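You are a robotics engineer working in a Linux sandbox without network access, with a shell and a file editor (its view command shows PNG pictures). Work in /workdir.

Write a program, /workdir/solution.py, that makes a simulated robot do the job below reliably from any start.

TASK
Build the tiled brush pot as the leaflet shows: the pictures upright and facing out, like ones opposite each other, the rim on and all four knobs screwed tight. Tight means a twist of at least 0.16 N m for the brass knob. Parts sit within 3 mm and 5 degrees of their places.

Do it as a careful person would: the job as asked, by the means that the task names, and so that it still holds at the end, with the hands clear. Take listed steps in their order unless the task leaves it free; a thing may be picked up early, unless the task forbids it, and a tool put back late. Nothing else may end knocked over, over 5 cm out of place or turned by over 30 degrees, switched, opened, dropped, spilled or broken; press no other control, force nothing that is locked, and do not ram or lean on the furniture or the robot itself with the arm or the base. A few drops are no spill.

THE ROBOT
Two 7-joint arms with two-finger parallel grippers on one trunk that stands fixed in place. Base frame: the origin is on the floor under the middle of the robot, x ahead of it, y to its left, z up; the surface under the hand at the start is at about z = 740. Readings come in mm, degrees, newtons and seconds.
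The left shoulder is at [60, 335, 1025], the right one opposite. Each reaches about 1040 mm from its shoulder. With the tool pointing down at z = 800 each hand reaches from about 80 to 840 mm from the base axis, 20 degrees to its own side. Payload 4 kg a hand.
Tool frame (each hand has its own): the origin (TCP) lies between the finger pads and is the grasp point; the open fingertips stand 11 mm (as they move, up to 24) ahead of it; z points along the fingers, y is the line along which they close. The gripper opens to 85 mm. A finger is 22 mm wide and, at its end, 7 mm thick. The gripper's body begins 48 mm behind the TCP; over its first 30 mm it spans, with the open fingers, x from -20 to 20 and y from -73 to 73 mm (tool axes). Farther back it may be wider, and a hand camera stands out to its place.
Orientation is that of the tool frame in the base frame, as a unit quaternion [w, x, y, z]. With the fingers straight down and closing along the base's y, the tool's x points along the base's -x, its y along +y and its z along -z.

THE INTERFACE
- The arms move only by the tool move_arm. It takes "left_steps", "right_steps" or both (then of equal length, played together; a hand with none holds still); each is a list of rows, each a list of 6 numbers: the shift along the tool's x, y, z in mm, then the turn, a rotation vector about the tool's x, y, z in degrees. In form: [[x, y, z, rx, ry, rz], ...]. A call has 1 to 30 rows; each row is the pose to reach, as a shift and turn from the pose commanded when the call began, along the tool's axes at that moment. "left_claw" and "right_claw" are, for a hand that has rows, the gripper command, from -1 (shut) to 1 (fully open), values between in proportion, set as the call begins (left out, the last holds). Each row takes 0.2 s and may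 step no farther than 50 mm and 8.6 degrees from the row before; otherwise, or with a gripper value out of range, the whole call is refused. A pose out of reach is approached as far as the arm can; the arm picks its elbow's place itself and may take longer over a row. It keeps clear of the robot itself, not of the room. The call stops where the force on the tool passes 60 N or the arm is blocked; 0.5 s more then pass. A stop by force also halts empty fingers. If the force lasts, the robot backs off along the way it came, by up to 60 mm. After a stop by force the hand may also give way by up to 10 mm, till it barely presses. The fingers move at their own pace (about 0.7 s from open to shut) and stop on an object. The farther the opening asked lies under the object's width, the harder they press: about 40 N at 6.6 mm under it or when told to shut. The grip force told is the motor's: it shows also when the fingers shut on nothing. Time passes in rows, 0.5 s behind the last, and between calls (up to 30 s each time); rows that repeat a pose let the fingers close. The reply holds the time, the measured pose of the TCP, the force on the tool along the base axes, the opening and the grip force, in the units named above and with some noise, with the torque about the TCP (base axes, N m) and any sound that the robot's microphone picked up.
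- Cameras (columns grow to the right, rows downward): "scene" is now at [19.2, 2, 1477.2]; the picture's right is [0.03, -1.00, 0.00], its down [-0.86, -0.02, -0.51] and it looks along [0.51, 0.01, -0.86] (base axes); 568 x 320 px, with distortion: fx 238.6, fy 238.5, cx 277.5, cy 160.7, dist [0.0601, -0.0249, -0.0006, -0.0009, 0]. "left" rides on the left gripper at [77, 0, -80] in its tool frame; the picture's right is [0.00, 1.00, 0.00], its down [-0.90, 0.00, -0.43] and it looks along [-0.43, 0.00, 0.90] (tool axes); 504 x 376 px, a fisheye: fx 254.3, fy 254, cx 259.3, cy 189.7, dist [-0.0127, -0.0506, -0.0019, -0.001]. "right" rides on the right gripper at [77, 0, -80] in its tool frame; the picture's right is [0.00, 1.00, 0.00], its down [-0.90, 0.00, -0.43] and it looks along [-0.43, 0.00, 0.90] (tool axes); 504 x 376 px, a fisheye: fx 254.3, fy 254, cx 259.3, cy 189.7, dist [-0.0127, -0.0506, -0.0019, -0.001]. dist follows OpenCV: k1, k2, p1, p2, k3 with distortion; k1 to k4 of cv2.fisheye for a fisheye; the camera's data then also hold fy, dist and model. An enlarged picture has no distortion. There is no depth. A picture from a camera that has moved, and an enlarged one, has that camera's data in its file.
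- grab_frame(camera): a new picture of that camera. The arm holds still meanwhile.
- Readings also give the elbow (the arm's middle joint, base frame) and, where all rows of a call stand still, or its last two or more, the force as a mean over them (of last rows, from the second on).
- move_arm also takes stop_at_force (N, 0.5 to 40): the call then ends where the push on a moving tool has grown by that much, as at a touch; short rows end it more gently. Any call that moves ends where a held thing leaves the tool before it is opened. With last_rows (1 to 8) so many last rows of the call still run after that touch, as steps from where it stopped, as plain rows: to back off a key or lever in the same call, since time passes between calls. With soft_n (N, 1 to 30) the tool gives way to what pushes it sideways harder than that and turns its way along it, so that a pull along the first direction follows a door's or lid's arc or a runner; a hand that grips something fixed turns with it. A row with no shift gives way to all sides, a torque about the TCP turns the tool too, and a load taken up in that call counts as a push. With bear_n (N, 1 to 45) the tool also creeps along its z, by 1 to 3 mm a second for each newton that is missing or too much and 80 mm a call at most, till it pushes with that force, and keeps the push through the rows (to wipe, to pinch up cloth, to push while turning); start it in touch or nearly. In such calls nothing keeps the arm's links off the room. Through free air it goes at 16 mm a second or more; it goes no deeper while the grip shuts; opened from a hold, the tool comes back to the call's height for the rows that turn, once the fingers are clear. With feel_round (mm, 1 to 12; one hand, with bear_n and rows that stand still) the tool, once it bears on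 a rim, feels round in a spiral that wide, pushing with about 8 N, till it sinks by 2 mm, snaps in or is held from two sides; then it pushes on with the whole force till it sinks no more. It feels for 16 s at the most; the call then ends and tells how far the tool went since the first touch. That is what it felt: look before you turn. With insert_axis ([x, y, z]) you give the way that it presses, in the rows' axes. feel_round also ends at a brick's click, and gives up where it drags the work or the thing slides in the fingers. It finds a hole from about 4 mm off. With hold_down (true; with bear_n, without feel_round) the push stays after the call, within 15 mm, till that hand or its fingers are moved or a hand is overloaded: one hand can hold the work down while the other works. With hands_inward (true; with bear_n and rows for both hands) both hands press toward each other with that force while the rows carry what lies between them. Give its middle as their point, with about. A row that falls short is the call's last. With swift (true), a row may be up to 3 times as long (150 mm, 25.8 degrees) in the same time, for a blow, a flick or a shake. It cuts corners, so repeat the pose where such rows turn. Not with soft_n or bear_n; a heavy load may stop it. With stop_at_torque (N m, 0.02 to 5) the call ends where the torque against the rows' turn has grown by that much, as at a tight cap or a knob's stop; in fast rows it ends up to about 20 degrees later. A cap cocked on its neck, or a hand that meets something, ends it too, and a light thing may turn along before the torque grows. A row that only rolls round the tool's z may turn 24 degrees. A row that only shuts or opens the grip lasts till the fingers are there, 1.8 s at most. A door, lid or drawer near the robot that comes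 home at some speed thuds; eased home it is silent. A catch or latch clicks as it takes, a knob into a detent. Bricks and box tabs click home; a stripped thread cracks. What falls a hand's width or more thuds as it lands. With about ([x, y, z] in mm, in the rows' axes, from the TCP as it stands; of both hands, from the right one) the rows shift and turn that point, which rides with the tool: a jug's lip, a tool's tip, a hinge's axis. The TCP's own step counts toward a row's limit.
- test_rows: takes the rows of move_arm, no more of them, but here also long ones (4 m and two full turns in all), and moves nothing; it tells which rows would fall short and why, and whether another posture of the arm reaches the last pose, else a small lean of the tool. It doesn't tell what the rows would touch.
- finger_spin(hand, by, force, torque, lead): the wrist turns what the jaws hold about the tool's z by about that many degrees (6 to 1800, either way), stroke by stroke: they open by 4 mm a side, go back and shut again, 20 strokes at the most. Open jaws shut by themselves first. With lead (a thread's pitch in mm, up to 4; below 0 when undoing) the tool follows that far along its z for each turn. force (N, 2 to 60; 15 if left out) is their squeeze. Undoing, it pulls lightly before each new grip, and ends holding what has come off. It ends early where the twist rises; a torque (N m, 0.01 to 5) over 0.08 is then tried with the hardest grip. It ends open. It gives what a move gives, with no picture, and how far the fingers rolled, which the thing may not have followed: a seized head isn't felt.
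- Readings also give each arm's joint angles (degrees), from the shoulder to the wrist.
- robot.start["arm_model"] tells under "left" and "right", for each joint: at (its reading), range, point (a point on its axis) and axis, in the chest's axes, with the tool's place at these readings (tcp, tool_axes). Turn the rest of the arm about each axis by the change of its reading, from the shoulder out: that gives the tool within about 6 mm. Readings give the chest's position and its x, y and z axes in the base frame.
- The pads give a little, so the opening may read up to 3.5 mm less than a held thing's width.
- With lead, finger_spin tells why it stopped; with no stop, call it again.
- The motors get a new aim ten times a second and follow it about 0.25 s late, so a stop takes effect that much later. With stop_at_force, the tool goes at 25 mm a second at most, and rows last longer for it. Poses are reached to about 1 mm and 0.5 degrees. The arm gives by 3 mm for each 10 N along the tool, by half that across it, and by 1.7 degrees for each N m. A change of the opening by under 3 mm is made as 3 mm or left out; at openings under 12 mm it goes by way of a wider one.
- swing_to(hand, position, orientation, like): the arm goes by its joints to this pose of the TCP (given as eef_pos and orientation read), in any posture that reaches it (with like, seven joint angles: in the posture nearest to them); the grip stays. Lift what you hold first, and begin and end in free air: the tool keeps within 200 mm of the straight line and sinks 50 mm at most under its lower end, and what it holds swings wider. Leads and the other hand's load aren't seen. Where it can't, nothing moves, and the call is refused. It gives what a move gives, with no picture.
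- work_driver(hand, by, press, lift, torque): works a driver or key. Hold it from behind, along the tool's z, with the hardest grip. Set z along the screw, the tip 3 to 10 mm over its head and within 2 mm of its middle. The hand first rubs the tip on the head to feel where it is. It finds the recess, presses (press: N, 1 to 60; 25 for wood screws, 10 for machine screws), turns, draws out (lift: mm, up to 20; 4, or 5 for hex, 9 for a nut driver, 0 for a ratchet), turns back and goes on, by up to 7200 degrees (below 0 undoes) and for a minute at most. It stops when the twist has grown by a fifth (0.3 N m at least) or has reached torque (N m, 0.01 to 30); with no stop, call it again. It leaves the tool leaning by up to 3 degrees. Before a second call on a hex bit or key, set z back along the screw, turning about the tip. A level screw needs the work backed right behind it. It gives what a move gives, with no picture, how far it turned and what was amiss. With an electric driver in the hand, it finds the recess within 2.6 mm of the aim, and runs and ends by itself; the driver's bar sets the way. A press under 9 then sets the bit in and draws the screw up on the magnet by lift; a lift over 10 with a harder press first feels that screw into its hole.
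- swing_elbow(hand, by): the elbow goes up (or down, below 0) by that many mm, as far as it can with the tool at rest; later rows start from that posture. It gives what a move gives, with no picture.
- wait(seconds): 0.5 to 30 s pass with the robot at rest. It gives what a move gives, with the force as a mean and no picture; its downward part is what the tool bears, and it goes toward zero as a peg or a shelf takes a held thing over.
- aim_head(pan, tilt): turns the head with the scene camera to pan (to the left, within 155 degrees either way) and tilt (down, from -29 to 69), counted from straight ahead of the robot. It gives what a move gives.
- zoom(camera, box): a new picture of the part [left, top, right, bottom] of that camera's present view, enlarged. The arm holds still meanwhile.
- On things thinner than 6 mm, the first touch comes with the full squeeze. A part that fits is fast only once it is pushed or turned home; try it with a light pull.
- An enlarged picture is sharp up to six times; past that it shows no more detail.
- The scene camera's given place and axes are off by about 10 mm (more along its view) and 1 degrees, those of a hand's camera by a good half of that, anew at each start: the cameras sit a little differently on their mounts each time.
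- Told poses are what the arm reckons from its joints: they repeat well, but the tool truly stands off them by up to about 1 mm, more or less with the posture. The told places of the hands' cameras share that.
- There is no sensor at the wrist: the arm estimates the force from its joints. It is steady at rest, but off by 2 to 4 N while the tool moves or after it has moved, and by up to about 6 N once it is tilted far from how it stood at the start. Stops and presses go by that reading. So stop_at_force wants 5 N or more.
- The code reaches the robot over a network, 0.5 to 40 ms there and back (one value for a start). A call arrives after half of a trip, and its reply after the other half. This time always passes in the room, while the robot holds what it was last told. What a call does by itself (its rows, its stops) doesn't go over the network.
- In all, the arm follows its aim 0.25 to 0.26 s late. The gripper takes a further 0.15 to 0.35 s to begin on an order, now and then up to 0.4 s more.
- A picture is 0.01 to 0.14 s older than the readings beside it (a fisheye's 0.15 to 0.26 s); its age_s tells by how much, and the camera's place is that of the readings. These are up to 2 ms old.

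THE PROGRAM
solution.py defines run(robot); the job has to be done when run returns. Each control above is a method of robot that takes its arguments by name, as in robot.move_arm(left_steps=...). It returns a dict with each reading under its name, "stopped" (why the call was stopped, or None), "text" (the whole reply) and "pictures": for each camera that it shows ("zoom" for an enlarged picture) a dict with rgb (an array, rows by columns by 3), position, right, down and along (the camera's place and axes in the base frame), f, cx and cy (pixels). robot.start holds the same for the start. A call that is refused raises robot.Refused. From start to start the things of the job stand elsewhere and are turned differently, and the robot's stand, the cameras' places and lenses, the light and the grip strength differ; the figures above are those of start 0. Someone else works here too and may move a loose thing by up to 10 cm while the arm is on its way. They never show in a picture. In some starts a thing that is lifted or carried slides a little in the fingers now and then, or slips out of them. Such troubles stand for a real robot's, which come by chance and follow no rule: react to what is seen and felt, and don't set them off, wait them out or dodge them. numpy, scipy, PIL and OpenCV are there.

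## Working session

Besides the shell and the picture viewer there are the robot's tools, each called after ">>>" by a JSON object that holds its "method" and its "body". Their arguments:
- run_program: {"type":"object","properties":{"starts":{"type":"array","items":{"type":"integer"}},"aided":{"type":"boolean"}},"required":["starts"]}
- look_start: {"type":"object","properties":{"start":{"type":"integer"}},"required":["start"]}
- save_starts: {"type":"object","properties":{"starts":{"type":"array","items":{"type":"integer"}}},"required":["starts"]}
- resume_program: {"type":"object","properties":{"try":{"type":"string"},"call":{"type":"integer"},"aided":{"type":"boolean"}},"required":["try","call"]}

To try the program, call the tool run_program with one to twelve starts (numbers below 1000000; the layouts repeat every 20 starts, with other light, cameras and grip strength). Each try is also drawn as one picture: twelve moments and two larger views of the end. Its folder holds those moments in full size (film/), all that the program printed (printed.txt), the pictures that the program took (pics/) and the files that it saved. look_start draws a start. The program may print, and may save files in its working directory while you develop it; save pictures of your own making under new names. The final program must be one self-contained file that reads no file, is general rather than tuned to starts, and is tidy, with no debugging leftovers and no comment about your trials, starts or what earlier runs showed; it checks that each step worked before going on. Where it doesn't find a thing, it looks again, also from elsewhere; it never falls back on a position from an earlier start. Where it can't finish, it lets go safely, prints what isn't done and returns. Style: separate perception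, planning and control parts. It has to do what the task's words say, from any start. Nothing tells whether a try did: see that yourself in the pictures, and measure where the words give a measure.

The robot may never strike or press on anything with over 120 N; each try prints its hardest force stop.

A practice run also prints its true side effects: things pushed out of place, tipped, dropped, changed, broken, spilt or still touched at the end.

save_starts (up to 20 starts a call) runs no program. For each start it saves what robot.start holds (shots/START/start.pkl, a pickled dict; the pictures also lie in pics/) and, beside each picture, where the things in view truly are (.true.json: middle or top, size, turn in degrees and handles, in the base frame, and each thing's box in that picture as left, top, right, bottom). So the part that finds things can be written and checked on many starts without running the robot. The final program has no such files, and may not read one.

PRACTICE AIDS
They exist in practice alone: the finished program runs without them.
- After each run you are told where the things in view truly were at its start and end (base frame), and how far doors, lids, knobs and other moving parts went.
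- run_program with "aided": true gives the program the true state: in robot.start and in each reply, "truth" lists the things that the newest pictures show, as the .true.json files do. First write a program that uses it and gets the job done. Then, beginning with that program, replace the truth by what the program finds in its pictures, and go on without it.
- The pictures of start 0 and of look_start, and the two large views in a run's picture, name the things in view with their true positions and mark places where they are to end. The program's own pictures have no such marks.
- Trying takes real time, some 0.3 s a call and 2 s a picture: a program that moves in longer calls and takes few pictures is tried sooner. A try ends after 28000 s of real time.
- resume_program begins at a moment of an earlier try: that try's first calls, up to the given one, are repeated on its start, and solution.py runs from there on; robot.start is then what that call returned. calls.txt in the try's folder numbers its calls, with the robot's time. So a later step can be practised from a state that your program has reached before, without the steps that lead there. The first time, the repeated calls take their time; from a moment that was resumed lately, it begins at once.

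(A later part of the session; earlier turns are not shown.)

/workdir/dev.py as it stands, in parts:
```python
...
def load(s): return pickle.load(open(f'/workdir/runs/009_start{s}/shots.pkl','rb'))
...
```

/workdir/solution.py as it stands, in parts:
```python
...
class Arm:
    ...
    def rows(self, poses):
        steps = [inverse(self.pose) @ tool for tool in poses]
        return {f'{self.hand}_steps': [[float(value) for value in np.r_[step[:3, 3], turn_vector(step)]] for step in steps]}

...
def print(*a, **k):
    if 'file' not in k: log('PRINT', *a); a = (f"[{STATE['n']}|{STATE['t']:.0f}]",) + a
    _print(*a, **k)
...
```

View /workdir/runs/023_start0/film.png

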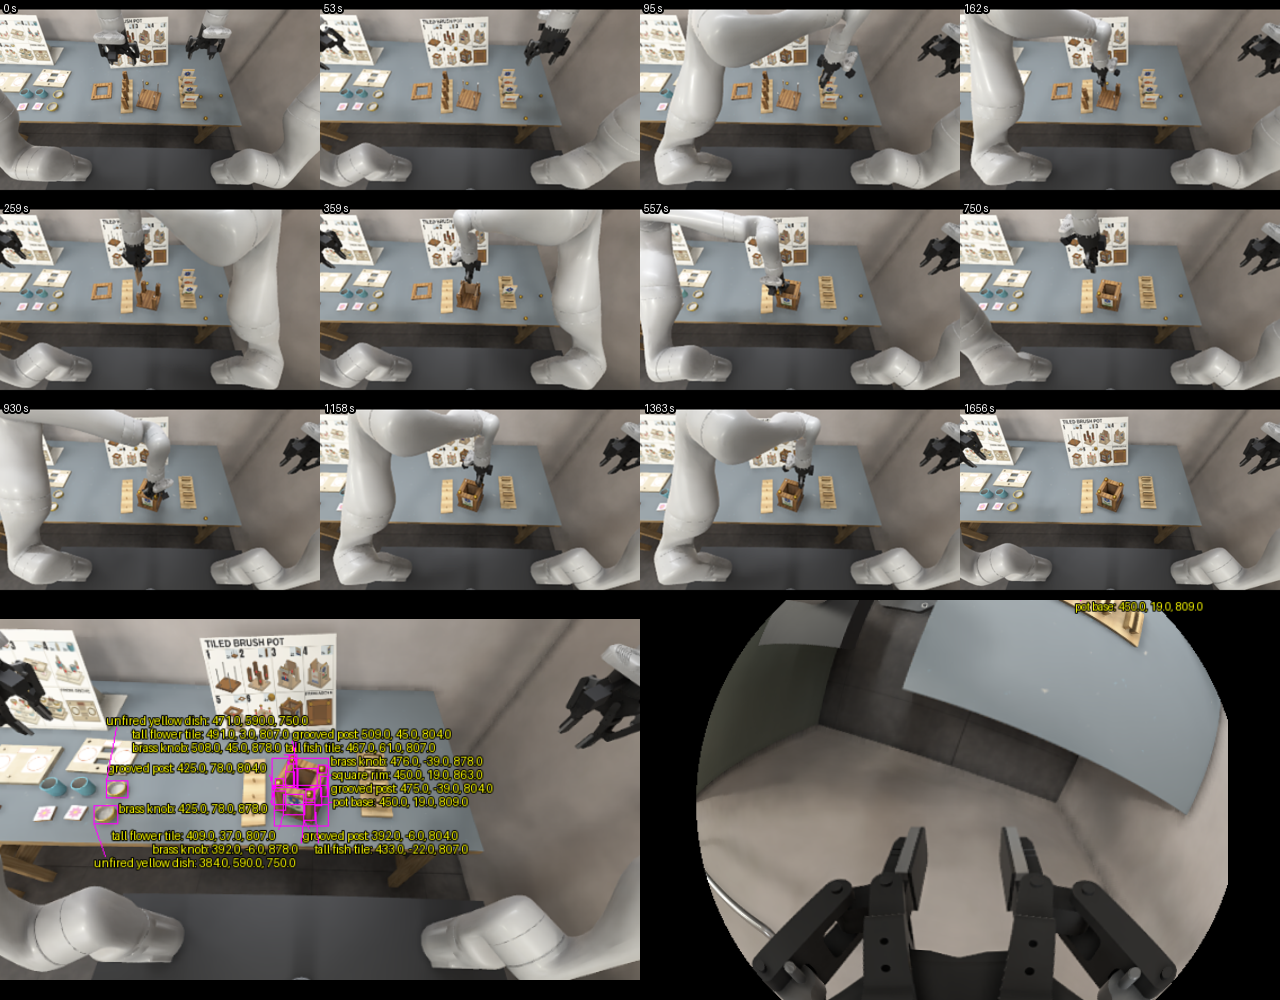

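```bash
cd /workdir && grep -B12 -A2 "bear_n" runs/023_start0/log.txt | grep -v "homed\|follow_pot" | cut -c1-230 | sed -n 14,80p; grep -A1 "finger.*STOP" runs/023_start0/log.txt | cut -c1-250; cat runs/019_start36/solution.py; python - <<'EOF'
import pickle
R=pickle.load(open('runs/019_start36/rows.pkl','rb'))
for r in R: print(r)
EOF
```

```text
[474|1053]       move_a l 21 {} [392.6  -9.3 950.9] F [-1.7 -0.6  0.1] w 38.5 g 0.0 j [  53   27   12   89   -5   64 -112] Mz 0.17  
[476|1053]   fit#288 match_near_first/locate knobx1 v90x1 s0.41 n118 d[-0.2 -0.3 -0.2] r[ 0.9 -0.6 -3.4] vs truth [0.5 0.4 0.1] yaw 83.4
[476|1053]   fit#289 reach_knob/screw knobx1 v90x1 s0.40 n120 d[-0.   0.1  0. ] r[ 0.3  0.1 -2.1] vs truth [0.5 0.5 0.1] yaw 81.3
[476|1053]   fit#290 reach_knob/screw knobx1 v90x1 s0.47 n126 d[-0.   0.  -0.1] r[ 0.3 -0.3  1.9] vs truth [ 0.5  0.4 -0. ] yaw 75.3
[476|1053]   fit#291 reach_knob/screw knobx1 v90x1 s0.36 n123 d[-0.  -0.3 -0.6] r[ 0.  -0.7  3.1] vs truth [ 0.5  0.2 -0.5] yaw 96.5
[477|1055]       move_a l 4 {} [393.3  -9.2 910.3] F [-1.2  0.5  0.5] w 38.5 g 0.0 j [  55   30   15   93   -9   57 -127] Mz 0.17  | knob [ -1.3  -0.8 -32.3] z869 y-45 t0 base[162.0]
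[478|1056]       move_a l 3 {} [392.6  -9.6 895.5] F [-1.4  0.9  0.9] w 38.5 g 0.0 j [  55   31   15   94  -10   55 -126] Mz 0.19  | knob [ -0.6  -0.4 -17.5] z869 y-45 t0 base[162.0]
[479|1057]       move_a l 1 {'left_claw': -1.0} [392.  -10.4 895.9] F [-2.7  0.9  1.6] w 21.8 g 40.0 j [  55   31   15   94   -9   55 -127] Mz 0.18  | knob [  0.    0.4 -17.9] z869 y-45 t0 base[162.0]
[480|1061]       move_a l 15 {'bear_n': 12.0} [391.7 -10.9 894.8] F [-5.8  0.9 10.6] w 21.5 g 40.0 j [  53   31   12   94   -7   55 -116] Mz 0.21  | knob [  0.3   0.9 -16.8] z869 y-45 t0 base[162.0]
[481|1062]       move_a l 1 {} [391.7 -10.9 894.8] F [-4.6  0.1  5.6] w 21.5 g 40.0 j [  53   31   12   94   -7   55 -116] Mz 0.23  | knob [  0.3   0.9 -16.8] z869 y-45 t0 base[162.0]
[482|1063]       move_a l 1 {'left_claw': -0.10588235294117643} [391.7 -10.9 894.8] F [-0.8  0.9 -0.6] w 38.5 g 0.0 j [  53   31   12   94   -7   55 -116] Mz 0.15  | knob [  0.3   0.9 -16.8] z869 y-45 t0 base[162.0]
--
[565|1350]   fit#325 match_near_first/locate knobx1 v100x1 s0.47 n120 d[ 0.1 -0.   0.7] r[ 1.5 -0.2 -1.6] vs truth [0.2 0.1 0.7] yaw 16.1
[565|1350]   fit#326 reach_knob/screw knobx1 v100x1 s0.47 n122 d[-0.   0.1  0.1] r[ 0.3  0.  -0.5] vs truth [0.2 0.2 0.8] yaw 15.6
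[565|1350]   fit#327 reach_knob/screw knobx1 v100x1 s0.43 n125 d[-0.1  0.1  0.1] r[0.4 0.6 3.7] vs truth [0.1 0.2 0.8] yaw 9.8
[565|1350]   fit#328 reach_knob/screw knobx1 v100x1 s0.43 n121 d[0.  0.  0.1] r[ 0.1 -0.2 -6.2] vs truth [0.2 0.1 0.8] yaw 19.9
[566|1352]       move_a l 4 {} [476.2 -38.9 909.4] F [-1.5  1.2  1.5] w 38.5 g 0.0 j [  53   41   23   74  -16   67 -127] Mz 0.23  | knob [ -0.2  -1.1 -31.4] z869 y22 t0 base[160.0]
[567|1353]       move_a l 3 {} [476.4 -40.3 896. ] F [-2.8  0.8  1.4] w 38.5 g 0.0 j [  53   41   23   75  -16   66 -127] Mz 0.29  | knob [ -0.4   0.3 -18. ] z869 y22 t0 base[160.0]
[568|1354]       move_a l 1 {} [475.4 -40.1 895.3] F [-3.3  0.5  1.4] w 38.5 g 0.0 j [  54   41   23   76  -16   65 -127] Mz 0.14  | knob [  0.6   0.1 -17.3] z869 y22 t0 base[160.0]
[569|1354]       move_a l 1 {} [477.3 -38.7 896.1] F [-2.2  0.9  0.4] w 38.5 g 0.0 j [  53   41   23   75  -16   65 -127] Mz 0.1  | knob [ -1.3  -1.3 -18.1] z869 y22 t0 base[160.0]
[570|1355]       move_a l 1 {} [475.9 -40.7 894.8] F [-1.8  1.5  0.9] w 38.5 g 0.0 j [  54   41   23   76  -16   65 -126] Mz -0.04  | knob [  0.1   0.7 -16.8] z869 y22 t0 base[160.0]
[571|1357]       move_a l 1 {'left_claw': -1.0} [475.8 -40.8 894.9] F [-1.5  1.2  0.7] w 21.1 g 40.0 j [  54   41   23   76  -16   65 -126] Mz -0.03  | knob [  0.2   0.8 -16.9] z869 y22 t0 base[160.0]
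[572|1360]       move_a l 15 {'bear_n': 12.0} [475.7 -41.3 894. ] F [-4.4  2.1 12.6] w 20.4 g 40.0 j [  52   41   19   76  -14   64 -116] Mz 0.32  | knob [  0.3   1.3 -16. ] z869 y18 t0 base[160.0]
[573|1361]       move_a l 1 {} [475.7 -41.3 894. ] F [-2.4  0.6  5.6] w 20.4 g 39.0 j [  52   41   19   76  -14   64 -115] Mz 0.25  | knob [  0.3   1.3 -16. ] z869 y18 t0 base[160.0]
[574|1362]       move_a l 1 {'left_claw': -0.10588235294117643} [475.7 -41.4 894.1] F [-1.5  0.6  0.1] w 38.5 g 0.0 j [  52   41   19   76  -14   64 -115] Mz 0.15  | knob [  0.3   1.4 -16.1] z869 y18 t0 base[160.0]
--
[660|1638]       move_a l 23 {} [508.6  46.1 950.5] F [-2.1  0.3 -0.1] w 38.5 g 0.0 j [  44   35   22   77  -13   70 -120] Mz 0.08  
[662|1638]   fit#362 match_near_first/locate knobx1 v110x1 s0.34 n121 d[-0.1  0.3  0.4] r[ 1.  -0.2 -2.1] vs truth [0.4 0.7 0.7] yaw 58.5
[662|1638]   fit#363 reach_knob/screw knobx1 v110x1 s0.34 n121 d[-0.   0.1  0.2] r[ 0.3  0.1 -0.2] vs truth [0.4 0.8 0.9] yaw 58.3
[662|1638]   fit#364 reach_knob/screw knobx1 v110x1 s0.42 n124 d[ 0.   0.1 -0.1] r[ 0.6 -0.3 -0.9] vs truth [0.5 0.7 0.6] yaw 47.6
[662|1638]   fit#365 reach_knob/screw knobx1 v110x1 s0.41 n124 d[ 0.   0.  -0.1] r[0.5 0.5 2.1] vs truth [0.4 0.7 0.6] yaw 70.6
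[663|1640]       move_a l 3 {} [508.5  44.9 909.9] F [-3.2  1.2  1.3] w 38.5 g 0.0 j [  42   37   18   80  -12   64 -108] Mz 0.16  | knob [ -0.5   0.1 -31.9] z869 y-52 t0 base[159.0]
[664|1641]       move_a l 3 {} [508.2  45.4 895.7] F [-2.   1.6  1.4] w 38.5 g 0.0 j [  42   37   18   82  -12   61 -108] Mz 0.11  | knob [ -0.2  -0.4 -17.7] z869 y-52 t0 base[159.0]
[665|1642]       move_a l 1 {'left_claw': -1.0} [508.3  45.4 895.9] F [-1.1  1.4  1.7] w 21.8 g 40.0 j [  42   37   18   82  -12   61 -108] Mz 0.16  | knob [ -0.3  -0.4 -17.9] z869 y-52 t0 base[159.0]
[666|1646]       move_a l 15 {'bear_n': 12.0} [508.1  44.6 895. ] F [-5.6  2.8 10.9] w 21.5 g 40.0 j [ 41  37  14  82 -10  60 -97] Mz 0.42  | knob [ -0.1   0.4 -17. ] z869 y-52 t0 base[159.0]
[667|1647]       move_a l 1 {} [508.1  44.6 895. ] F [-4.1  1.6  5. ] w 21.5 g 40.0 j [ 41  37  14  82 -10  60 -97] Mz 0.42  | knob [ -0.1   0.4 -17. ] z869 y-52 t0 base[159.0]
[668|1648]       move_a l 1 {'left_claw': -0.10588235294117643} [508.1  45.6 892.8] F [-3.9  2.4 -0.1] w 38.5 g 0.0 j [ 41  37  14  82 -10  60 -97] Mz 0.31  | knob [ -0.1  -0.6 -14.8] z869 y-52 t0 base[159.0]
[374|711]       finger l 0 {'by': 15, 'torque': 0.2, 'lead': 1.0} [411.5  77.9 897.7] F [-2.4 -0.5 -0.2] w 32.6 g 0.0 j [ -1  40 -59 100  39  62 131] Mz 0.0 STOP | knob [ -0.5   0.1 -19.7] z869 y146 t0 base[170.0]
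[374|711]    ! finger_spin ['fingers rolled: 2.0', 'strokes: 2', 'stopped: the twist at the wrist rose to the torque asked for']
[375|722]       finger l 0 {'by': 15, 'torque': 0.2, 'lead': 1.0} [411.6  78.1 897.9] F [-1.1  1.1 -1.9] w 32.9 g 0.0 j [ -1  40 -59 100  39  62 131] Mz 0.16 STOP | knob [  0.4  -0.1 -19.9] z869 y139 t0 base[169.0]
[375|722]    ! finger_spin ['fingers rolled: 0.0', 'strokes: 2', 'stopped: the twist at the wrist rose to the torque asked for']
--
[469|1023]       finger l 0 {'by': 15, 'torque': 0.2, 'lead': 1.0} [391.9  -9.3 896.7] F [-1.8  0.8 -0.6] w 31.4 g 0.0 j [ 10  47 -63  92  45  69 161] Mz 0.17 STOP | knob [  0.1  -0.7 -18.7] z869 y-43 t0 base[162.0]
[469|1023]    ! finger_spin ['fingers rolled: 1.0', 'strokes: 2', 'stopped: the twist at the wrist rose to the torque asked for']
[470|1041]       finger l 0 {'by': 15, 'torque': 0.2, 'lead': 1.0} [391.8  -9.3 896.9] F [-1.6  1.7 -0.5] w 31.4 g 0.0 j [ 14  42 -53  92  37  64 125] Mz 0.05 STOP | knob [  0.2  -0.7 -18.9] z869 y-45 t0 base[162.0]
[470|1041]    ! finger_spin ['fingers rolled: 2.0', 'strokes: 2', 'stopped: the twist at the wrist rose to the torque asked for']
--
[558|1327]       finger l 0 {'by': 15, 'torque': 0.2, 'lead': 1.0} [474.6 -40.4 896. ] F [-1.8  0.6 -0.9] w 32.6 g 0.0 j [ 20  47 -41  74  30  69 116] Mz 0.02 STOP | knob [  1.4   0.4 -18. ] z869 y22 t0 base[160.0]
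[558|1327]    ! finger_spin ['fingers rolled: 2.0', 'strokes: 2', 'stopped: the twist at the wrist rose to the torque asked for']
[559|1338]       finger l 0 {'by': 15, 'torque': 0.2, 'lead': 1.0} [474.7 -40.4 896. ] F [-1.5  1.8 -1. ] w 31.4 g 0.0 j [ 20  47 -41  74  30  69 117] Mz 0.17 STOP | knob [  1.3   0.4 -18. ] z869 y22 t0 base[160.0]
[559|1338]    ! finger_spin ['fingers rolled: 1.0', 'strokes: 2', 'stopped: the twist at the wrist rose to the torque asked for']
--
[655|1615]       finger l 0 {'by': 15, 'torque': 0.2, 'lead': 1.0} [507.8  45.5 896.6] F [-1.9  1.4 -0.6] w 31.4 g 0.0 j [  5  47 -51  81  38  68 147] Mz 0.14 STOP | knob [  0.2  -0.5 -18.6] z869 y-49 t0 base[159.0]
[655|1615]    ! finger_spin ['fingers rolled: 2.0', 'strokes: 2', 'stopped: the twist at the wrist rose to the torque asked for']
[656|1626]       finger l 0 {'by': 15, 'torque': 0.2, 'lead': 1.0} [507.8  45.5 896.7] F [-1.6  2.4 -0.6] w 31.4 g 0.0 j [  5  47 -51  81  38  69 147] Mz 0.05 STOP | knob [  0.2  -0.5 -18.7] z869 y-52 t0 base[159.0]
[656|1626]    ! finger_spin ['fingers rolled: 0.0', 'strokes: 2', 'stopped: the twist at the wrist rose to the torque asked for']
import numpy as np, pickle
from scipy.spatial.transform import Rotation
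def run(robot):
    rows=[]
    def show(tag, r):
        p=np.array(r['left_eef_pos']); T=r.get('truth') or []
        k=[t for t in T if 'knob' in t['name'] and np.linalg.norm(np.array(t['centre'])[:2]-p[:2])<12]
        b=[t['yaw'] for t in T if t['name']=='pot base']
        w,x,y,z=r['left_orientation']; R=Rotation.from_quat([x,y,z,w]).as_matrix(); yaw=np.degrees(np.arctan2(-R[1,0],-R[0,0]))
        ex=[l for l in r['text'].split('\n') if not l.startswith(('t:', 'left_', 'right_', 'chest', 'head ', 'left joints', 'right joints', 'truth'))]
        rows.append((tag,r['t'],p[2],r['left_force'][2],r['left_moment'][2],yaw,r['left_grip_width'],k[0]['yaw'] if k else np.nan,b[0] if b else np.nan,[e[:100] for e in ex]))
        if ex or tag not in ('bear','base'): print(rows[-1])
        return r
    show('spin', robot.finger_spin(hand='left', by=480, torque=0.24, lead=1.0))
    show('back', robot.move_arm(left_steps=[[0,0,-1.5,0,0,-7*i] for i in range(1,16)]))
    show('shut', robot.move_arm(left_steps=[[0]*6], left_claw=-1))
    show('press', robot.move_arm(left_steps=[[0]*6]*10, bear_n=20))
    for i in range(8): show('base', robot.move_arm(left_steps=[[0,0,0,0,0,4]], bear_n=20))
    for i in range(330):
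        r=show('bear', robot.move_arm(left_steps=[[0,0,0,0,0,0.35]], bear_n=20))
        if 'crack' in r['text']: break
    pickle.dump(rows,open('rows.pkl','wb'))
('spin', 660.5, np.float64(895.6), 1.3, -0.04, np.float64(89.83844097403885), 32.9, 42.0, -180.0, ['fingers rolled: 480.0', 'strokes: 4'])
('back', 664.0, np.float64(897.0), 1.0, -0.07, np.float64(-164.82670954999293), 32.9, 42.0, -180.0, [])
('shut', 665.1, np.float64(896.8), 0.5, -0.02, np.float64(-164.82591618902057), 20.8, 42.0, -180.0, [])
('press', 667.7, np.float64(896.7), 19.6, -0.07, np.float64(-164.7127026732961), 20.8, 39.0, -180.0, [])
('base', 668.4, np.float64(896.7), 19.2, -0.01, np.float64(-168.75089170457417), 20.8, 35.0, -180.0, [])
('base', 669.1, np.float64(896.7), 18.6, 0.14, np.float64(-172.6633134937704), 20.8, 31.0, -180.0, [])
('base', 669.9, np.float64(896.5), 21.0, -0.03, np.float64(-176.67917075901937), 20.8, 27.0, -180.0, [])
('base', 670.6, np.float64(896.4), 18.6, -0.04, np.float64(179.31108876853418), 20.5, 23.0, -180.0, [])
('base', 671.3, np.float64(896.2), 20.4, 0.07, np.float64(175.2983429372389), 20.5, 19.0, -180.0, [])
('base', 672.1, np.float64(896.0), 19.5, -0.04, np.float64(171.1667976712317), 20.8, 14.0, -180.0, [])
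('base', 672.8, np.float64(895.9), 21.4, -0.16, np.float64(167.2559082775418), 20.8, 11.0, -180.0, [])
('base', 673.5, np.float64(895.7), 19.8, 0.08, np.float64(163.2046580762433), 20.8, 6.0, -180.0, [])
('bear', 674.3, np.float64(895.7), 19.8, 0.17, np.float64(162.7508713191987), 20.5, 6.0, -180.0, [])
('bear', 675.0, np.float64(895.7), 19.8, 0.15, np.float64(162.7508713191987), 20.5, 6.0, -180.0, [])
('bear', 675.8, np.float64(895.6), 20.0, 0.2, np.float64(162.16720425805485), 20.5, 5.0, -180.0, [])
('bear', 676.5, np.float64(895.6), 19.6, 0.03, np.float64(161.8099542049011), 20.5, 5.0, -180.0, [])
('bear', 677.2, np.float64(895.6), 19.8, 0.09, np.float64(161.35723000205525), 20.5, 5.0, -180.0, [])
('bear', 677.9, np.float64(895.6), 19.8, 0.07, np.float64(161.35723000205525), 20.5, 5.0, 180.0, [])
('bear', 678.7, np.float64(895.5), 21.2, 0.06, np.float64(160.88625584455914), 20.5, 4.0, 180.0, [])
('bear', 679.4, np.float64(895.5), 19.3, 0.17, np.float64(160.41515528739643), 20.5, 4.0, 180.0, [])
('bear', 680.1, np.float64(895.5), 19.4, 0.1, np.float64(159.96297718116287), 20.5, 3.0, 180.0, [])
('bear', 680.9, np.float64(895.5), 19.4, 0.11, np.float64(159.96297718116287), 20.5, 3.0, 180.0, [])
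('bear', 681.6, np.float64(895.4), 21.2, 0.17, np.float64(159.60493381427546), 20.5, 3.0, 180.0, [])
('bear', 682.3, np.float64(895.3), 19.5, 0.12, np.float64(158.90739238976113), 20.5, 2.0, 180.0, [])
('bear', 683.1, np.float64(895.3), 19.7, 0.11, np.float64(158.90739238976113), 20.5, 2.0, 180.0, [])
('bear', 683.8, np.float64(895.3), 19.5, 0.08, np.float64(158.4361426013004), 20.5, 2.0, 180.0, [])
('bear', 684.5, np.float64(895.5), 21.3, 0.09, np.float64(158.09860063485561), 20.5, 1.0, 180.0, [])
('bear', 685.3, np.float64(895.4), 18.9, 0.21, np.float64(157.73967916231774), 20.5, 1.0, 180.0, [])
('bear', 686.0, np.float64(895.4), 21.5, 0.1, np.float64(157.26730120435045), 20.8, 0.0, 180.0, [])
('bear', 686.8, np.float64(895.3), 19.3, 0.11, np.float64(156.9306220727075), 20.8, 0.0, 180.0, [])
('bear', 687.5, np.float64(895.3), 19.5, 0.11, np.float64(156.9306220727075), 20.8, 0.0, 180.0, [])
('bear', 688.2, np.float64(895.3), 19.4, 0.12, np.float64(156.4598224005999), 20.5, 0.0, 180.0, [])
('bear', 689.0, np.float64(895.3), 19.8, 0.11, np.float64(155.98708405835595), 20.5, -1.0, 180.0, [])
('bear', 689.9, np.float64(895.1), 19.5, -0.16, np.float64(155.76285544266213), 20.5, -1.0, 180.0, [])
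('bear', 690.6, np.float64(895.1), 21.0, 0.07, np.float64(155.29188960983572), 20.5, -2.0, 180.0, [])
('bear', 691.4, np.float64(895.1), 19.3, -0.01, np.float64(154.8192208132487), 20.5, -2.0, 180.0, [])
('bear', 692.2, np.float64(895.0), 19.9, 0.16, np.float64(154.34615007415425), 20.5, -2.0, 180.0, [])
('bear', 692.9, np.float64(894.8), 21.0, 0.26, np.float64(153.8735524617952), 20.5, -3.0, 180.0, [])
('bear', 693.6, np.float64(894.8), 19.1, 0.25, np.float64(153.8735524617952), 20.5, -3.0, 180.0, [])
('bear', 694.4, np.float64(894.8), 19.3, 0.18, np.float64(153.51352403732432), 20.5, -3.0, 180.0, [])
('bear', 695.1, np.float64(894.7), 21.1, 0.14, np.float64(153.06634744215802), 20.5, -4.0, 180.0, [])
('bear', 695.8, np.float64(894.7), 19.2, 0.14, np.float64(152.59464162096444), 20.5, -4.0, 180.0, [])
('bear', 696.6, np.float64(894.7), 19.1, 0.15, np.float64(152.59464162096444), 20.5, -4.0, 180.0, [])
('bear', 697.3, np.float64(894.7), 21.0, 0.1, np.float64(152.09459494500788), 20.5, -5.0, 180.0, [])
('bear', 698.0, np.float64(894.6), 19.0, 0.14, np.float64(151.76192657598577), 20.5, -5.0, 180.0, [])
('bear', 698.8, np.float64(894.6), 20.8, 0.24, np.float64(151.28917030196064), 20.5, -5.0, 180.0, [])
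('bear', 699.6, np.float64(894.5), 19.8, 0.11, np.float64(151.03909895859113), 20.5, -6.0, 180.0, [])
('bear', 700.4, np.float64(894.5), 19.7, 0.14, np.float64(150.5661995795628), 20.5, -6.0, 180.0, [])
< truncated lines 127-273 >
...-47.0, 167.0, [])
('bear', 809.4, np.float64(893.0), 20.4, 0.53, np.float64(99.65498600447971), 21.1, -47.0, 167.0, [])
('bear', 810.2, np.float64(893.0), 20.4, 0.52, np.float64(99.65555101048241), 21.1, -47.0, 166.0, [])
('bear', 810.9, np.float64(893.0), 20.4, 0.52, np.float64(98.92176759598165), 21.7, -47.0, 166.0, [])
('bear', 811.6, np.float64(893.0), 18.8, 0.44, np.float64(98.76050880958965), 21.7, -47.0, 166.0, [])
('bear', 812.4, np.float64(893.0), 20.9, 0.78, np.float64(98.43668300054958), 21.7, -47.0, 166.0, [])
('bear', 813.1, np.float64(893.0), 19.4, 0.75, np.float64(98.27500248905038), 21.7, -47.0, 166.0, [])
('bear', 813.8, np.float64(893.0), 19.0, 0.61, np.float64(97.86548895101602), 21.7, -48.0, 166.0, [])
('bear', 814.5, np.float64(893.0), 20.9, 0.71, np.float64(97.54170764850522), 21.7, -48.0, 166.0, [])
('bear', 815.3, np.float64(893.0), 19.1, 0.69, np.float64(97.379967184716), 21.7, -48.0, 166.0, [])
('bear', 816.0, np.float64(893.0), 20.0, 0.51, np.float64(96.48555772525174), 21.7, -48.0, 165.0, [])
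('bear', 816.8, np.float64(893.0), 19.9, 0.47, np.float64(96.16166069606625), 21.7, -48.0, 165.0, [])
('bear', 817.5, np.float64(893.0), 19.7, 0.67, np.float64(96.00006538496737), 21.7, -49.0, 165.0, [])
('bear', 818.2, np.float64(893.0), 19.7, 0.64, np.float64(95.91500586891371), 21.7, -49.0, 165.0, [])
('bear', 818.9, np.float64(893.0), 20.1, 0.65, np.float64(95.26743826001108), 21.7, -49.0, 165.0, [])
('bear', 819.7, np.float64(893.0), 19.6, 0.61, np.float64(95.19017584975575), 21.7, -49.0, 165.0, [])
('bear', 820.4, np.float64(893.0), 19.3, 0.55, np.float64(94.62016752208406), 21.7, -49.0, 164.0, [])
('bear', 821.1, np.float64(893.0), 19.5, 0.44, np.float64(93.97224494884071), 21.7, -49.0, 164.0, [])
('bear', 821.9, np.float64(893.0), 21.2, 0.41, np.float64(93.8102345198304), 21.7, -49.0, 164.0, [])
('bear', 822.6, np.float64(892.8), 19.9, 0.52, np.float64(93.24012966068118), 21.7, -49.0, 164.0, [])
('bear', 823.3, np.float64(892.8), 19.9, 0.51, np.float64(93.07816873808656), 21.7, -49.0, 164.0, [])
('bear', 824.1, np.float64(892.8), 19.5, 0.49, np.float64(92.43103792791423), 21.7, -50.0, 164.0, [])
('bear', 824.8, np.float64(892.8), 19.7, 0.52, np.float64(92.26886140646893), 21.7, -50.0, 164.0, [])
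('bear', 825.5, np.float64(892.8), 21.7, 0.66, np.float64(91.94482521530288), 21.7, -50.0, 164.0, [])
('bear', 826.3, np.float64(892.8), 19.9, 0.65, np.float64(91.94482521530288), 21.7, -50.0, 164.0, [])
('bear', 827.0, np.float64(892.8), 20.0, 0.35, np.float64(91.29660634191758), 21.7, -50.0, 164.0, [])
('bear', 827.7, np.float64(892.8), 19.9, 0.26, np.float64(91.13454189730976), 21.7, -50.0, 164.0, [])
('bear', 828.5, np.float64(892.8), 20.1, 0.45, np.float64(90.64833040761906), 21.7, -50.0, 164.0, [])
('bear', 829.2, np.float64(892.8), 19.8, 0.25, np.float64(90.0), 21.7, -50.0, 164.0, [])
('bear', 829.9, np.float64(892.8), 19.8, 0.23, np.float64(89.91901593238944), 21.7, -50.0, 164.0, [])
('bear', 830.7, np.float64(892.8), 19.7, 0.36, np.float64(89.67612070948671), 21.7, -50.0, 164.0, [])
('bear', 831.4, np.float64(892.8), 19.6, 0.31, np.float64(88.86546491089928), 21.7, -50.0, 164.0, [])
('bear', 832.1, np.float64(892.8), 19.3, 0.42, np.float64(88.54104213607499), 22.0, -50.0, 164.0, [])
('bear', 832.9, np.float64(892.8), 19.6, 0.4, np.float64(88.3789880984526), 22.0, -50.0, 164.0, [])
('bear', 833.6, np.float64(892.8), 20.4, 0.41, np.float64(88.05476226298589), 22.0, -50.0, 164.0, [])
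('bear', 834.3, np.float64(892.7), 19.5, 0.27, np.float64(87.73097592802525), 22.0, -50.0, 164.0, [])
('bear', 835.1, np.float64(892.7), 19.6, 0.44, np.float64(87.4070933326275), 22.0, -50.0, 163.0, [])
('bear', 835.8, np.float64(892.7), 19.8, 0.44, np.float64(87.08298141871597), 22.0, -50.0, 163.0, [])
('bear', 836.5, np.float64(892.7), 19.7, 0.31, np.float64(86.5136736525937), 22.0, -50.0, 163.0, [])
('bear', 837.2, np.float64(892.6), 20.4, 0.38, np.float64(85.86602983311025), 22.0, -51.0, 163.0, [])
('bear', 838.0, np.float64(892.7), 19.6, 0.41, np.float64(85.54166806990523), 22.0, -51.0, 163.0, [])
('bear', 838.7, np.float64(892.6), 19.9, 0.38, np.float64(85.54166806990523), 22.0, -51.0, 163.0, [])
('bear', 839.5, np.float64(892.6), 20.2, 0.3, np.float64(84.89442780182517), 22.0, -51.0, 163.0, [])
('bear', 840.2, np.float64(892.6), 19.9, 0.41, np.float64(84.48564265193089), 22.0, -51.0, 162.0, [])
('bear', 840.9, np.float64(892.6), 20.0, 0.42, np.float64(84.48549346116329), 22.0, -51.0, 162.0, [])
('bear', 841.6, np.float64(892.6), 20.1, 0.3, np.float64(83.99987469954493), 22.0, -51.0, 162.0, [])
('bear', 842.4, np.float64(892.6), 20.2, 0.43, np.float64(83.67624802129292), 22.0, -51.0, 162.0, [])
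('bear', 843.1, np.float64(892.6), 20.2, 0.48, np.float64(83.3523514006598), 22.0, -51.0, 162.0, [])
('bear', 843.8, np.float64(892.6), 19.7, 0.43, np.float64(83.02904018318829), 22.0, -51.0, 162.0, [])
('bear', 844.6, np.float64(892.7), 20.3, 0.54, np.float64(82.45772422148924), 22.0, -51.0, 162.0, [])
('bear', 845.3, np.float64(892.6), 20.5, 0.48, np.float64(82.134511048984), 22.0, -51.0, 162.0, [])
('bear', 846.0, np.float64(892.6), 20.3, 0.23, np.float64(81.64972090331453), 22.0, -52.0, 162.0, [])
('bear', 846.8, np.float64(892.6), 20.4, 0.2, np.float64(81.56298299630576), 22.0, -52.0, 162.0, [])
('bear', 847.5, np.float64(892.7), 18.8, 0.35, np.float64(81.23980927283444), 22.0, -52.0, 162.0, [])
('bear', 848.2, np.float64(892.7), 20.6, 0.34, np.float64(80.91693770488567), 22.0, -52.0, 162.0, [])
('bear', 849.0, np.float64(892.7), 20.3, 0.39, np.float64(80.50635161597937), 22.0, -52.0, 162.0, [])
('bear', 849.7, np.float64(892.7), 19.1, 0.27, np.float64(80.02151424092368), 22.0, -52.0, 162.0, [])
('bear', 850.4, np.float64(892.7), 20.8, 0.26, np.float64(80.02151424092368), 22.0, -52.0, 162.0, [])
('bear', 851.2, np.float64(892.7), 18.8, 0.28, np.float64(79.44964110786417), 22.0, -52.0, 162.0, [])
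('bear', 851.9, np.float64(892.7), 20.8, 0.31, np.float64(78.8768355074325), 21.7, -52.0, 162.0, [])
('bear', 852.6, np.float64(892.7), 20.6, 0.27, np.float64(78.80406834822274), 21.7, -52.0, 162.0, [])
('bear', 853.4, np.float64(892.7), 19.2, 0.25, np.float64(78.3932853907359), 21.7, -52.0, 162.0, [])
('bear', 854.1, np.float64(892.7), 20.9, 0.32, np.float64(77.90949685388148), 21.7, -52.0, 162.0, [])
('bear', 854.8, np.float64(892.7), 20.9, 0.3, np.float64(77.82036953509505), 21.7, -52.0, 162.0, [])
('bear', 855.5, np.float64(892.8), 19.2, 0.22, np.float64(77.33762486163367), 21.7, -52.0, 162.0, [])
('bear', 856.3, np.float64(892.8), 20.9, 0.29, np.float64(76.76447851106232), 21.7, -52.0, 162.0, [])
('bear', 857.0, np.float64(892.8), 19.3, 0.27, np.float64(76.67460814063065), 21.7, -52.0, 162.0, [])
('bear', 857.8, np.float64(892.8), 19.3, 0.25, np.float64(76.1921433899038), 21.7, -52.0, 162.0, [])
('bear', 858.5, np.float64(892.8), 21.2, 0.27, np.float64(75.6188559074492), 21.7, -52.0, 162.0, [])
('bear', 859.2, np.float64(892.8), 19.4, 0.3, np.float64(75.45808994339765), 21.7, -52.0, 162.0, [])
('bear', 860.0, np.float64(892.8), 18.8, 0.15, np.float64(74.88555318095425), 21.7, -52.0, 162.0, [])
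('bear', 860.7, np.float64(892.8), 20.6, 0.13, np.float64(74.88555318095425), 21.7, -52.0, 162.0, [])
('bear', 861.4, np.float64(892.8), 20.7, 0.38, np.float64(74.31246945855375), 21.7, -52.0, 161.0, [])
('bear', 862.1, np.float64(892.8), 18.7, 0.4, np.float64(73.73932775339576), 21.7, -52.0, 161.0, [])
('bear', 862.9, np.float64(892.8), 20.2, 0.38, np.float64(73.57893032187911), 21.7, -52.0, 161.0, [])
('bear', 863.6, np.float64(892.8), 20.6, 0.41, np.float64(73.00626467944066), 21.7, -52.0, 161.0, [])
('bear', 864.3, np.float64(892.8), 18.8, 0.4, np.float64(72.7536574569745), 21.7, -52.0, 161.0, [])
('bear', 865.1, np.float64(892.8), 20.7, 0.39, np.float64(72.7536574569745), 21.7, -52.0, 161.0, [])
('bear', 865.8, np.float64(892.8), 20.9, 0.28, np.float64(72.18099417255364), 21.7, -52.0, 161.0, [])
('bear', 866.5, np.float64(892.8), 19.1, 0.36, np.float64(71.92782649377165), 21.7, -52.0, 161.0, [])
('bear', 867.3, np.float64(892.7), 21.1, 0.23, np.float64(71.03524678596841), 21.1, -52.0, 161.0, [])
('bear', 868.0, np.float64(892.7), 19.2, 0.23, np.float64(71.03524678596841), 21.1, -52.0, 161.0, [])
('bear', 868.7, np.float64(892.7), 19.5, 0.25, np.float64(70.87510730524792), 21.1, -52.0, 161.0, [])
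('bear', 869.5, np.float64(892.7), 21.6, 0.24, np.float64(70.462215067227), 21.1, -52.0, 161.0, [])
('bear', 870.3, np.float64(892.7), 19.8, 0.3, np.float64(70.20887129206953), 21.1, -52.0, 161.0, [])
('bear', 871.0, np.float64(892.7), 19.0, 0.25, np.float64(69.31771074619834), 21.1, -52.0, 161.0, [])
('bear', 871.8, np.float64(892.7), 20.6, 0.25, np.float64(69.22345013453011), 21.1, -52.0, 161.0, [])
('bear', 872.5, np.float64(892.7), 20.8, 0.25, np.float64(68.90445313232863), 21.1, -52.0, 161.0, [])
('bear', 873.2, np.float64(892.7), 19.1, 0.29, np.float64(68.65103712501751), 21.1, -52.0, 161.0, [])
('bear', 874.0, np.float64(892.7), 21.0, 0.26, np.float64(68.39676761171337), 21.1, -52.0, 161.0, [])
('bear', 874.7, np.float64(892.7), 19.3, 0.27, np.float64(67.98355594749398), 21.1, -52.0, 161.0, [])
('bear', 875.4, np.float64(892.7), 20.8, 0.26, np.float64(67.72971236918121), 21.1, -52.0, 161.0, [])
('bear', 876.1, np.float64(892.7), 21.2, 0.29, np.float64(67.41138460998977), 21.1, -52.0, 161.0, [])
('bear', 876.9, np.float64(892.7), 19.8, 0.33, np.float64(66.9983972644888), 21.1, -52.0, 161.0, [])
('bear', 877.6, np.float64(892.7), 19.7, 0.23, np.float64(66.74386994688996), 20.8, -52.0, 161.0, [])
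('bear', 878.4, np.float64(892.7), 21.4, 0.3, np.float64(66.01407697040027), 20.8, -52.0, 161.0, [])
('bear', 879.1, np.float64(892.7), 19.5, 0.3, np.float64(65.75902054558064), 20.8, -52.0, 161.0, [])
('bear', 879.8, np.float64(892.7), 19.6, 0.29, np.float64(65.75902054558064), 20.8, -52.0, 161.0, [])
('bear', 880.5, np.float64(892.7), 19.4, 0.37, np.float64(64.93304849948902), 20.8, -52.0, 161.0, [])
('bear', 881.3, np.float64(892.7), 21.4, 0.31, np.float64(64.67831317240615), 20.8, -52.0, 161.0, [])
('bear', 882.0, np.float64(892.7), 19.6, 0.29, np.float64(64.52050940318364), 20.8, -52.0, 161.0, [])
('bear', 882.7, np.float64(892.7), 19.4, 0.43, np.float64(64.26575127042159), 20.8, -52.0, 161.0, [])
('bear', 883.5, np.float64(892.7), 21.2, 0.44, np.float64(63.5976218724593), 20.8, -52.0, 161.0, [])
('bear', 884.2, np.float64(892.7), 20.0, 0.33, np.float64(63.34217425252216), 20.8, -52.0, 161.0, [])
('bear', 884.9, np.float64(892.7), 19.8, 0.32, np.float64(63.184518099519764), 20.5, -52.0, 161.0, [])
('bear', 885.7, np.float64(892.7), 19.8, 0.43, np.float64(62.41798899568238), 20.5, -52.0, 161.0, [])
('bear', 886.4, np.float64(892.7), 20.2, 0.41, np.float64(62.41798899568238), 20.5, -52.0, 161.0, [])
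('bear', 887.1, np.float64(892.7), 19.7, 0.35, np.float64(62.16324540884572), 20.5, -52.0, 161.0, [])
('bear', 887.9, np.float64(892.7), 21.0, 0.12, np.float64(61.494726777971756), 20.5, -53.0, 161.0, [])
('bear', 888.6, np.float64(892.7), 19.7, 0.11, np.float64(61.337633379344076), 20.5, -53.0, 161.0, [])
('bear', 889.3, np.float64(892.7), 19.7, 0.15, np.float64(61.18037385698698), 20.5, -53.0, 161.0, [])
('bear', 890.1, np.float64(892.7), 19.6, 0.26, np.float64(60.66858818706114), 20.5, -53.0, 161.0, [])
('bear', 890.8, np.float64(892.7), 20.9, 0.27, np.float64(60.41335857953538), 20.5, -53.0, 161.0, [])
('bear', 891.5, np.float64(892.7), 19.6, 0.3, np.float64(59.90112760617711), 20.5, -53.0, 161.0, [])
('bear', 892.2, np.float64(892.7), 21.0, 0.28, np.float64(59.7446024821227), 20.5, -53.0, 161.0, [])
('bear', 893.0, np.float64(892.7), 19.3, 0.46, np.float64(59.23358493366967), 20.1, -53.0, 160.0, [])
('bear', 893.7, np.float64(892.7), 21.4, 0.38, np.float64(58.82103803514098), 20.5, -53.0, 160.0, [])
('bear', 894.5, np.float64(892.7), 19.5, 0.35, np.float64(58.66452438984855), 20.5, -53.0, 160.0, [])
('bear', 895.2, np.float64(892.7), 19.2, 0.24, np.float64(58.15348522360185), 20.5, -54.0, 160.0, [])
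('bear', 895.9, np.float64(892.7), 20.8, 0.21, np.float64(58.15348522360185), 20.5, -54.0, 160.0, [])
('bear', 896.6, np.float64(892.7), 20.6, 0.19, np.float64(57.79678572048796), 20.5, -54.0, 160.0, [])
('bear', 897.4, np.float64(892.7), 19.1, 0.2, np.float64(57.38532823661494), 20.5, -54.0, 159.0, [])
('bear', 898.1, np.float64(892.7), 20.2, 0.26, np.float64(56.97339945369704), 20.8, -54.0, 159.0, [])
('bear', 898.8, np.float64(892.7), 20.1, 0.28, np.float64(56.56246980159852), 20.8, -55.0, 159.0, [])
('bear', 899.6, np.float64(892.7), 18.5, 0.35, np.float64(56.20502647363675), 20.8, -55.0, 159.0, [])
('bear', 900.3, np.float64(892.7), 20.2, 0.31, np.float64(56.20502647363675), 20.8, -55.0, 159.0, [])
('bear', 901.0, np.float64(892.7), 19.9, 0.32, np.float64(55.793918916549806), 20.8, -55.0, 158.0, [])
('bear', 901.8, np.float64(892.7), 19.9, 0.31, np.float64(55.53816610947883), 20.8, -55.0, 158.0, [])
('bear', 902.5, np.float64(892.7), 19.9, 0.36, np.float64(55.18011089796021), 20.8, -56.0, 158.0, [])
('bear', 903.2, np.float64(892.7), 19.7, 0.43, np.float64(54.76967678519624), 20.8, -56.0, 158.0, [])
('bear', 904.0, np.float64(892.7), 19.8, 0.39, np.float64(54.41120005230057), 20.8, -56.0, 158.0, [])
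('bear', 904.7, np.float64(892.8), 20.0, 0.41, np.float64(54.102729805902186), 20.8, -56.0, 157.0, [])
('bear', 905.4, np.float64(892.8), 20.0, 0.33, np.float64(53.590491720399854), 20.8, -57.0, 157.0, [])
('bear', 906.2, np.float64(892.8), 19.9, 0.33, np.float64(53.38581825458714), 20.8, -57.0, 157.0, [])
('bear', 906.9, np.float64(892.8), 19.8, 0.28, np.float64(52.976081042331494), 20.8, -57.0, 156.0, [])
('bear', 907.6, np.float64(892.8), 20.2, 0.33, np.float64(52.71947197738571), 20.8, -57.0, 156.0, [])
('bear', 908.4, np.float64(892.8), 20.2, 0.47, np.float64(52.46323377837022), 20.8, -57.0, 156.0, [])
('bear', 909.1, np.float64(892.8), 20.6, 0.65, np.float64(51.95077998745339), 20.8, -58.0, 156.0, [])
('bear', 909.8, np.float64(892.8), 21.0, 0.33, np.float64(51.43874868629358), 20.8, -58.0, 155.0, [])
('bear', 910.5, np.float64(892.8), 21.2, 0.36, np.float64(50.822911733773424), 20.8, -59.0, 155.0, [])
('bear', 911.3, np.float64(892.8), 21.1, 0.34, np.float64(50.82292327296961), 20.8, -59.0, 155.0, [])
('bear', 912.0, np.float64(892.8), 19.6, 0.21, np.float64(50.05426321612354), 20.8, -60.0, 154.0, [])
('bear', 912.8, np.float64(892.8), 19.2, 0.31, np.float64(50.05427859156412), 20.8, -60.0, 154.0, [])
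('bear', 913.5, np.float64(892.9), 21.2, 0.14, np.float64(49.28552492563316), 20.8, -60.0, 153.0, [])
('bear', 914.2, np.float64(892.9), 19.6, 0.13, np.float64(49.02947456585482), 20.8, -61.0, 153.0, [])
('bear', 915.0, np.float64(892.9), 19.1, 0.2, np.float64(49.029861499828996), 20.8, -61.0, 153.0, [])
('bear', 915.7, np.float64(892.9), 21.2, 0.24, np.float64(48.3088402514085), 20.8, -61.0, 152.0, [])
('bear', 916.4, np.float64(892.9), 19.6, 0.23, np.float64(48.05233996722059), 20.8, -62.0, 152.0, [])
```

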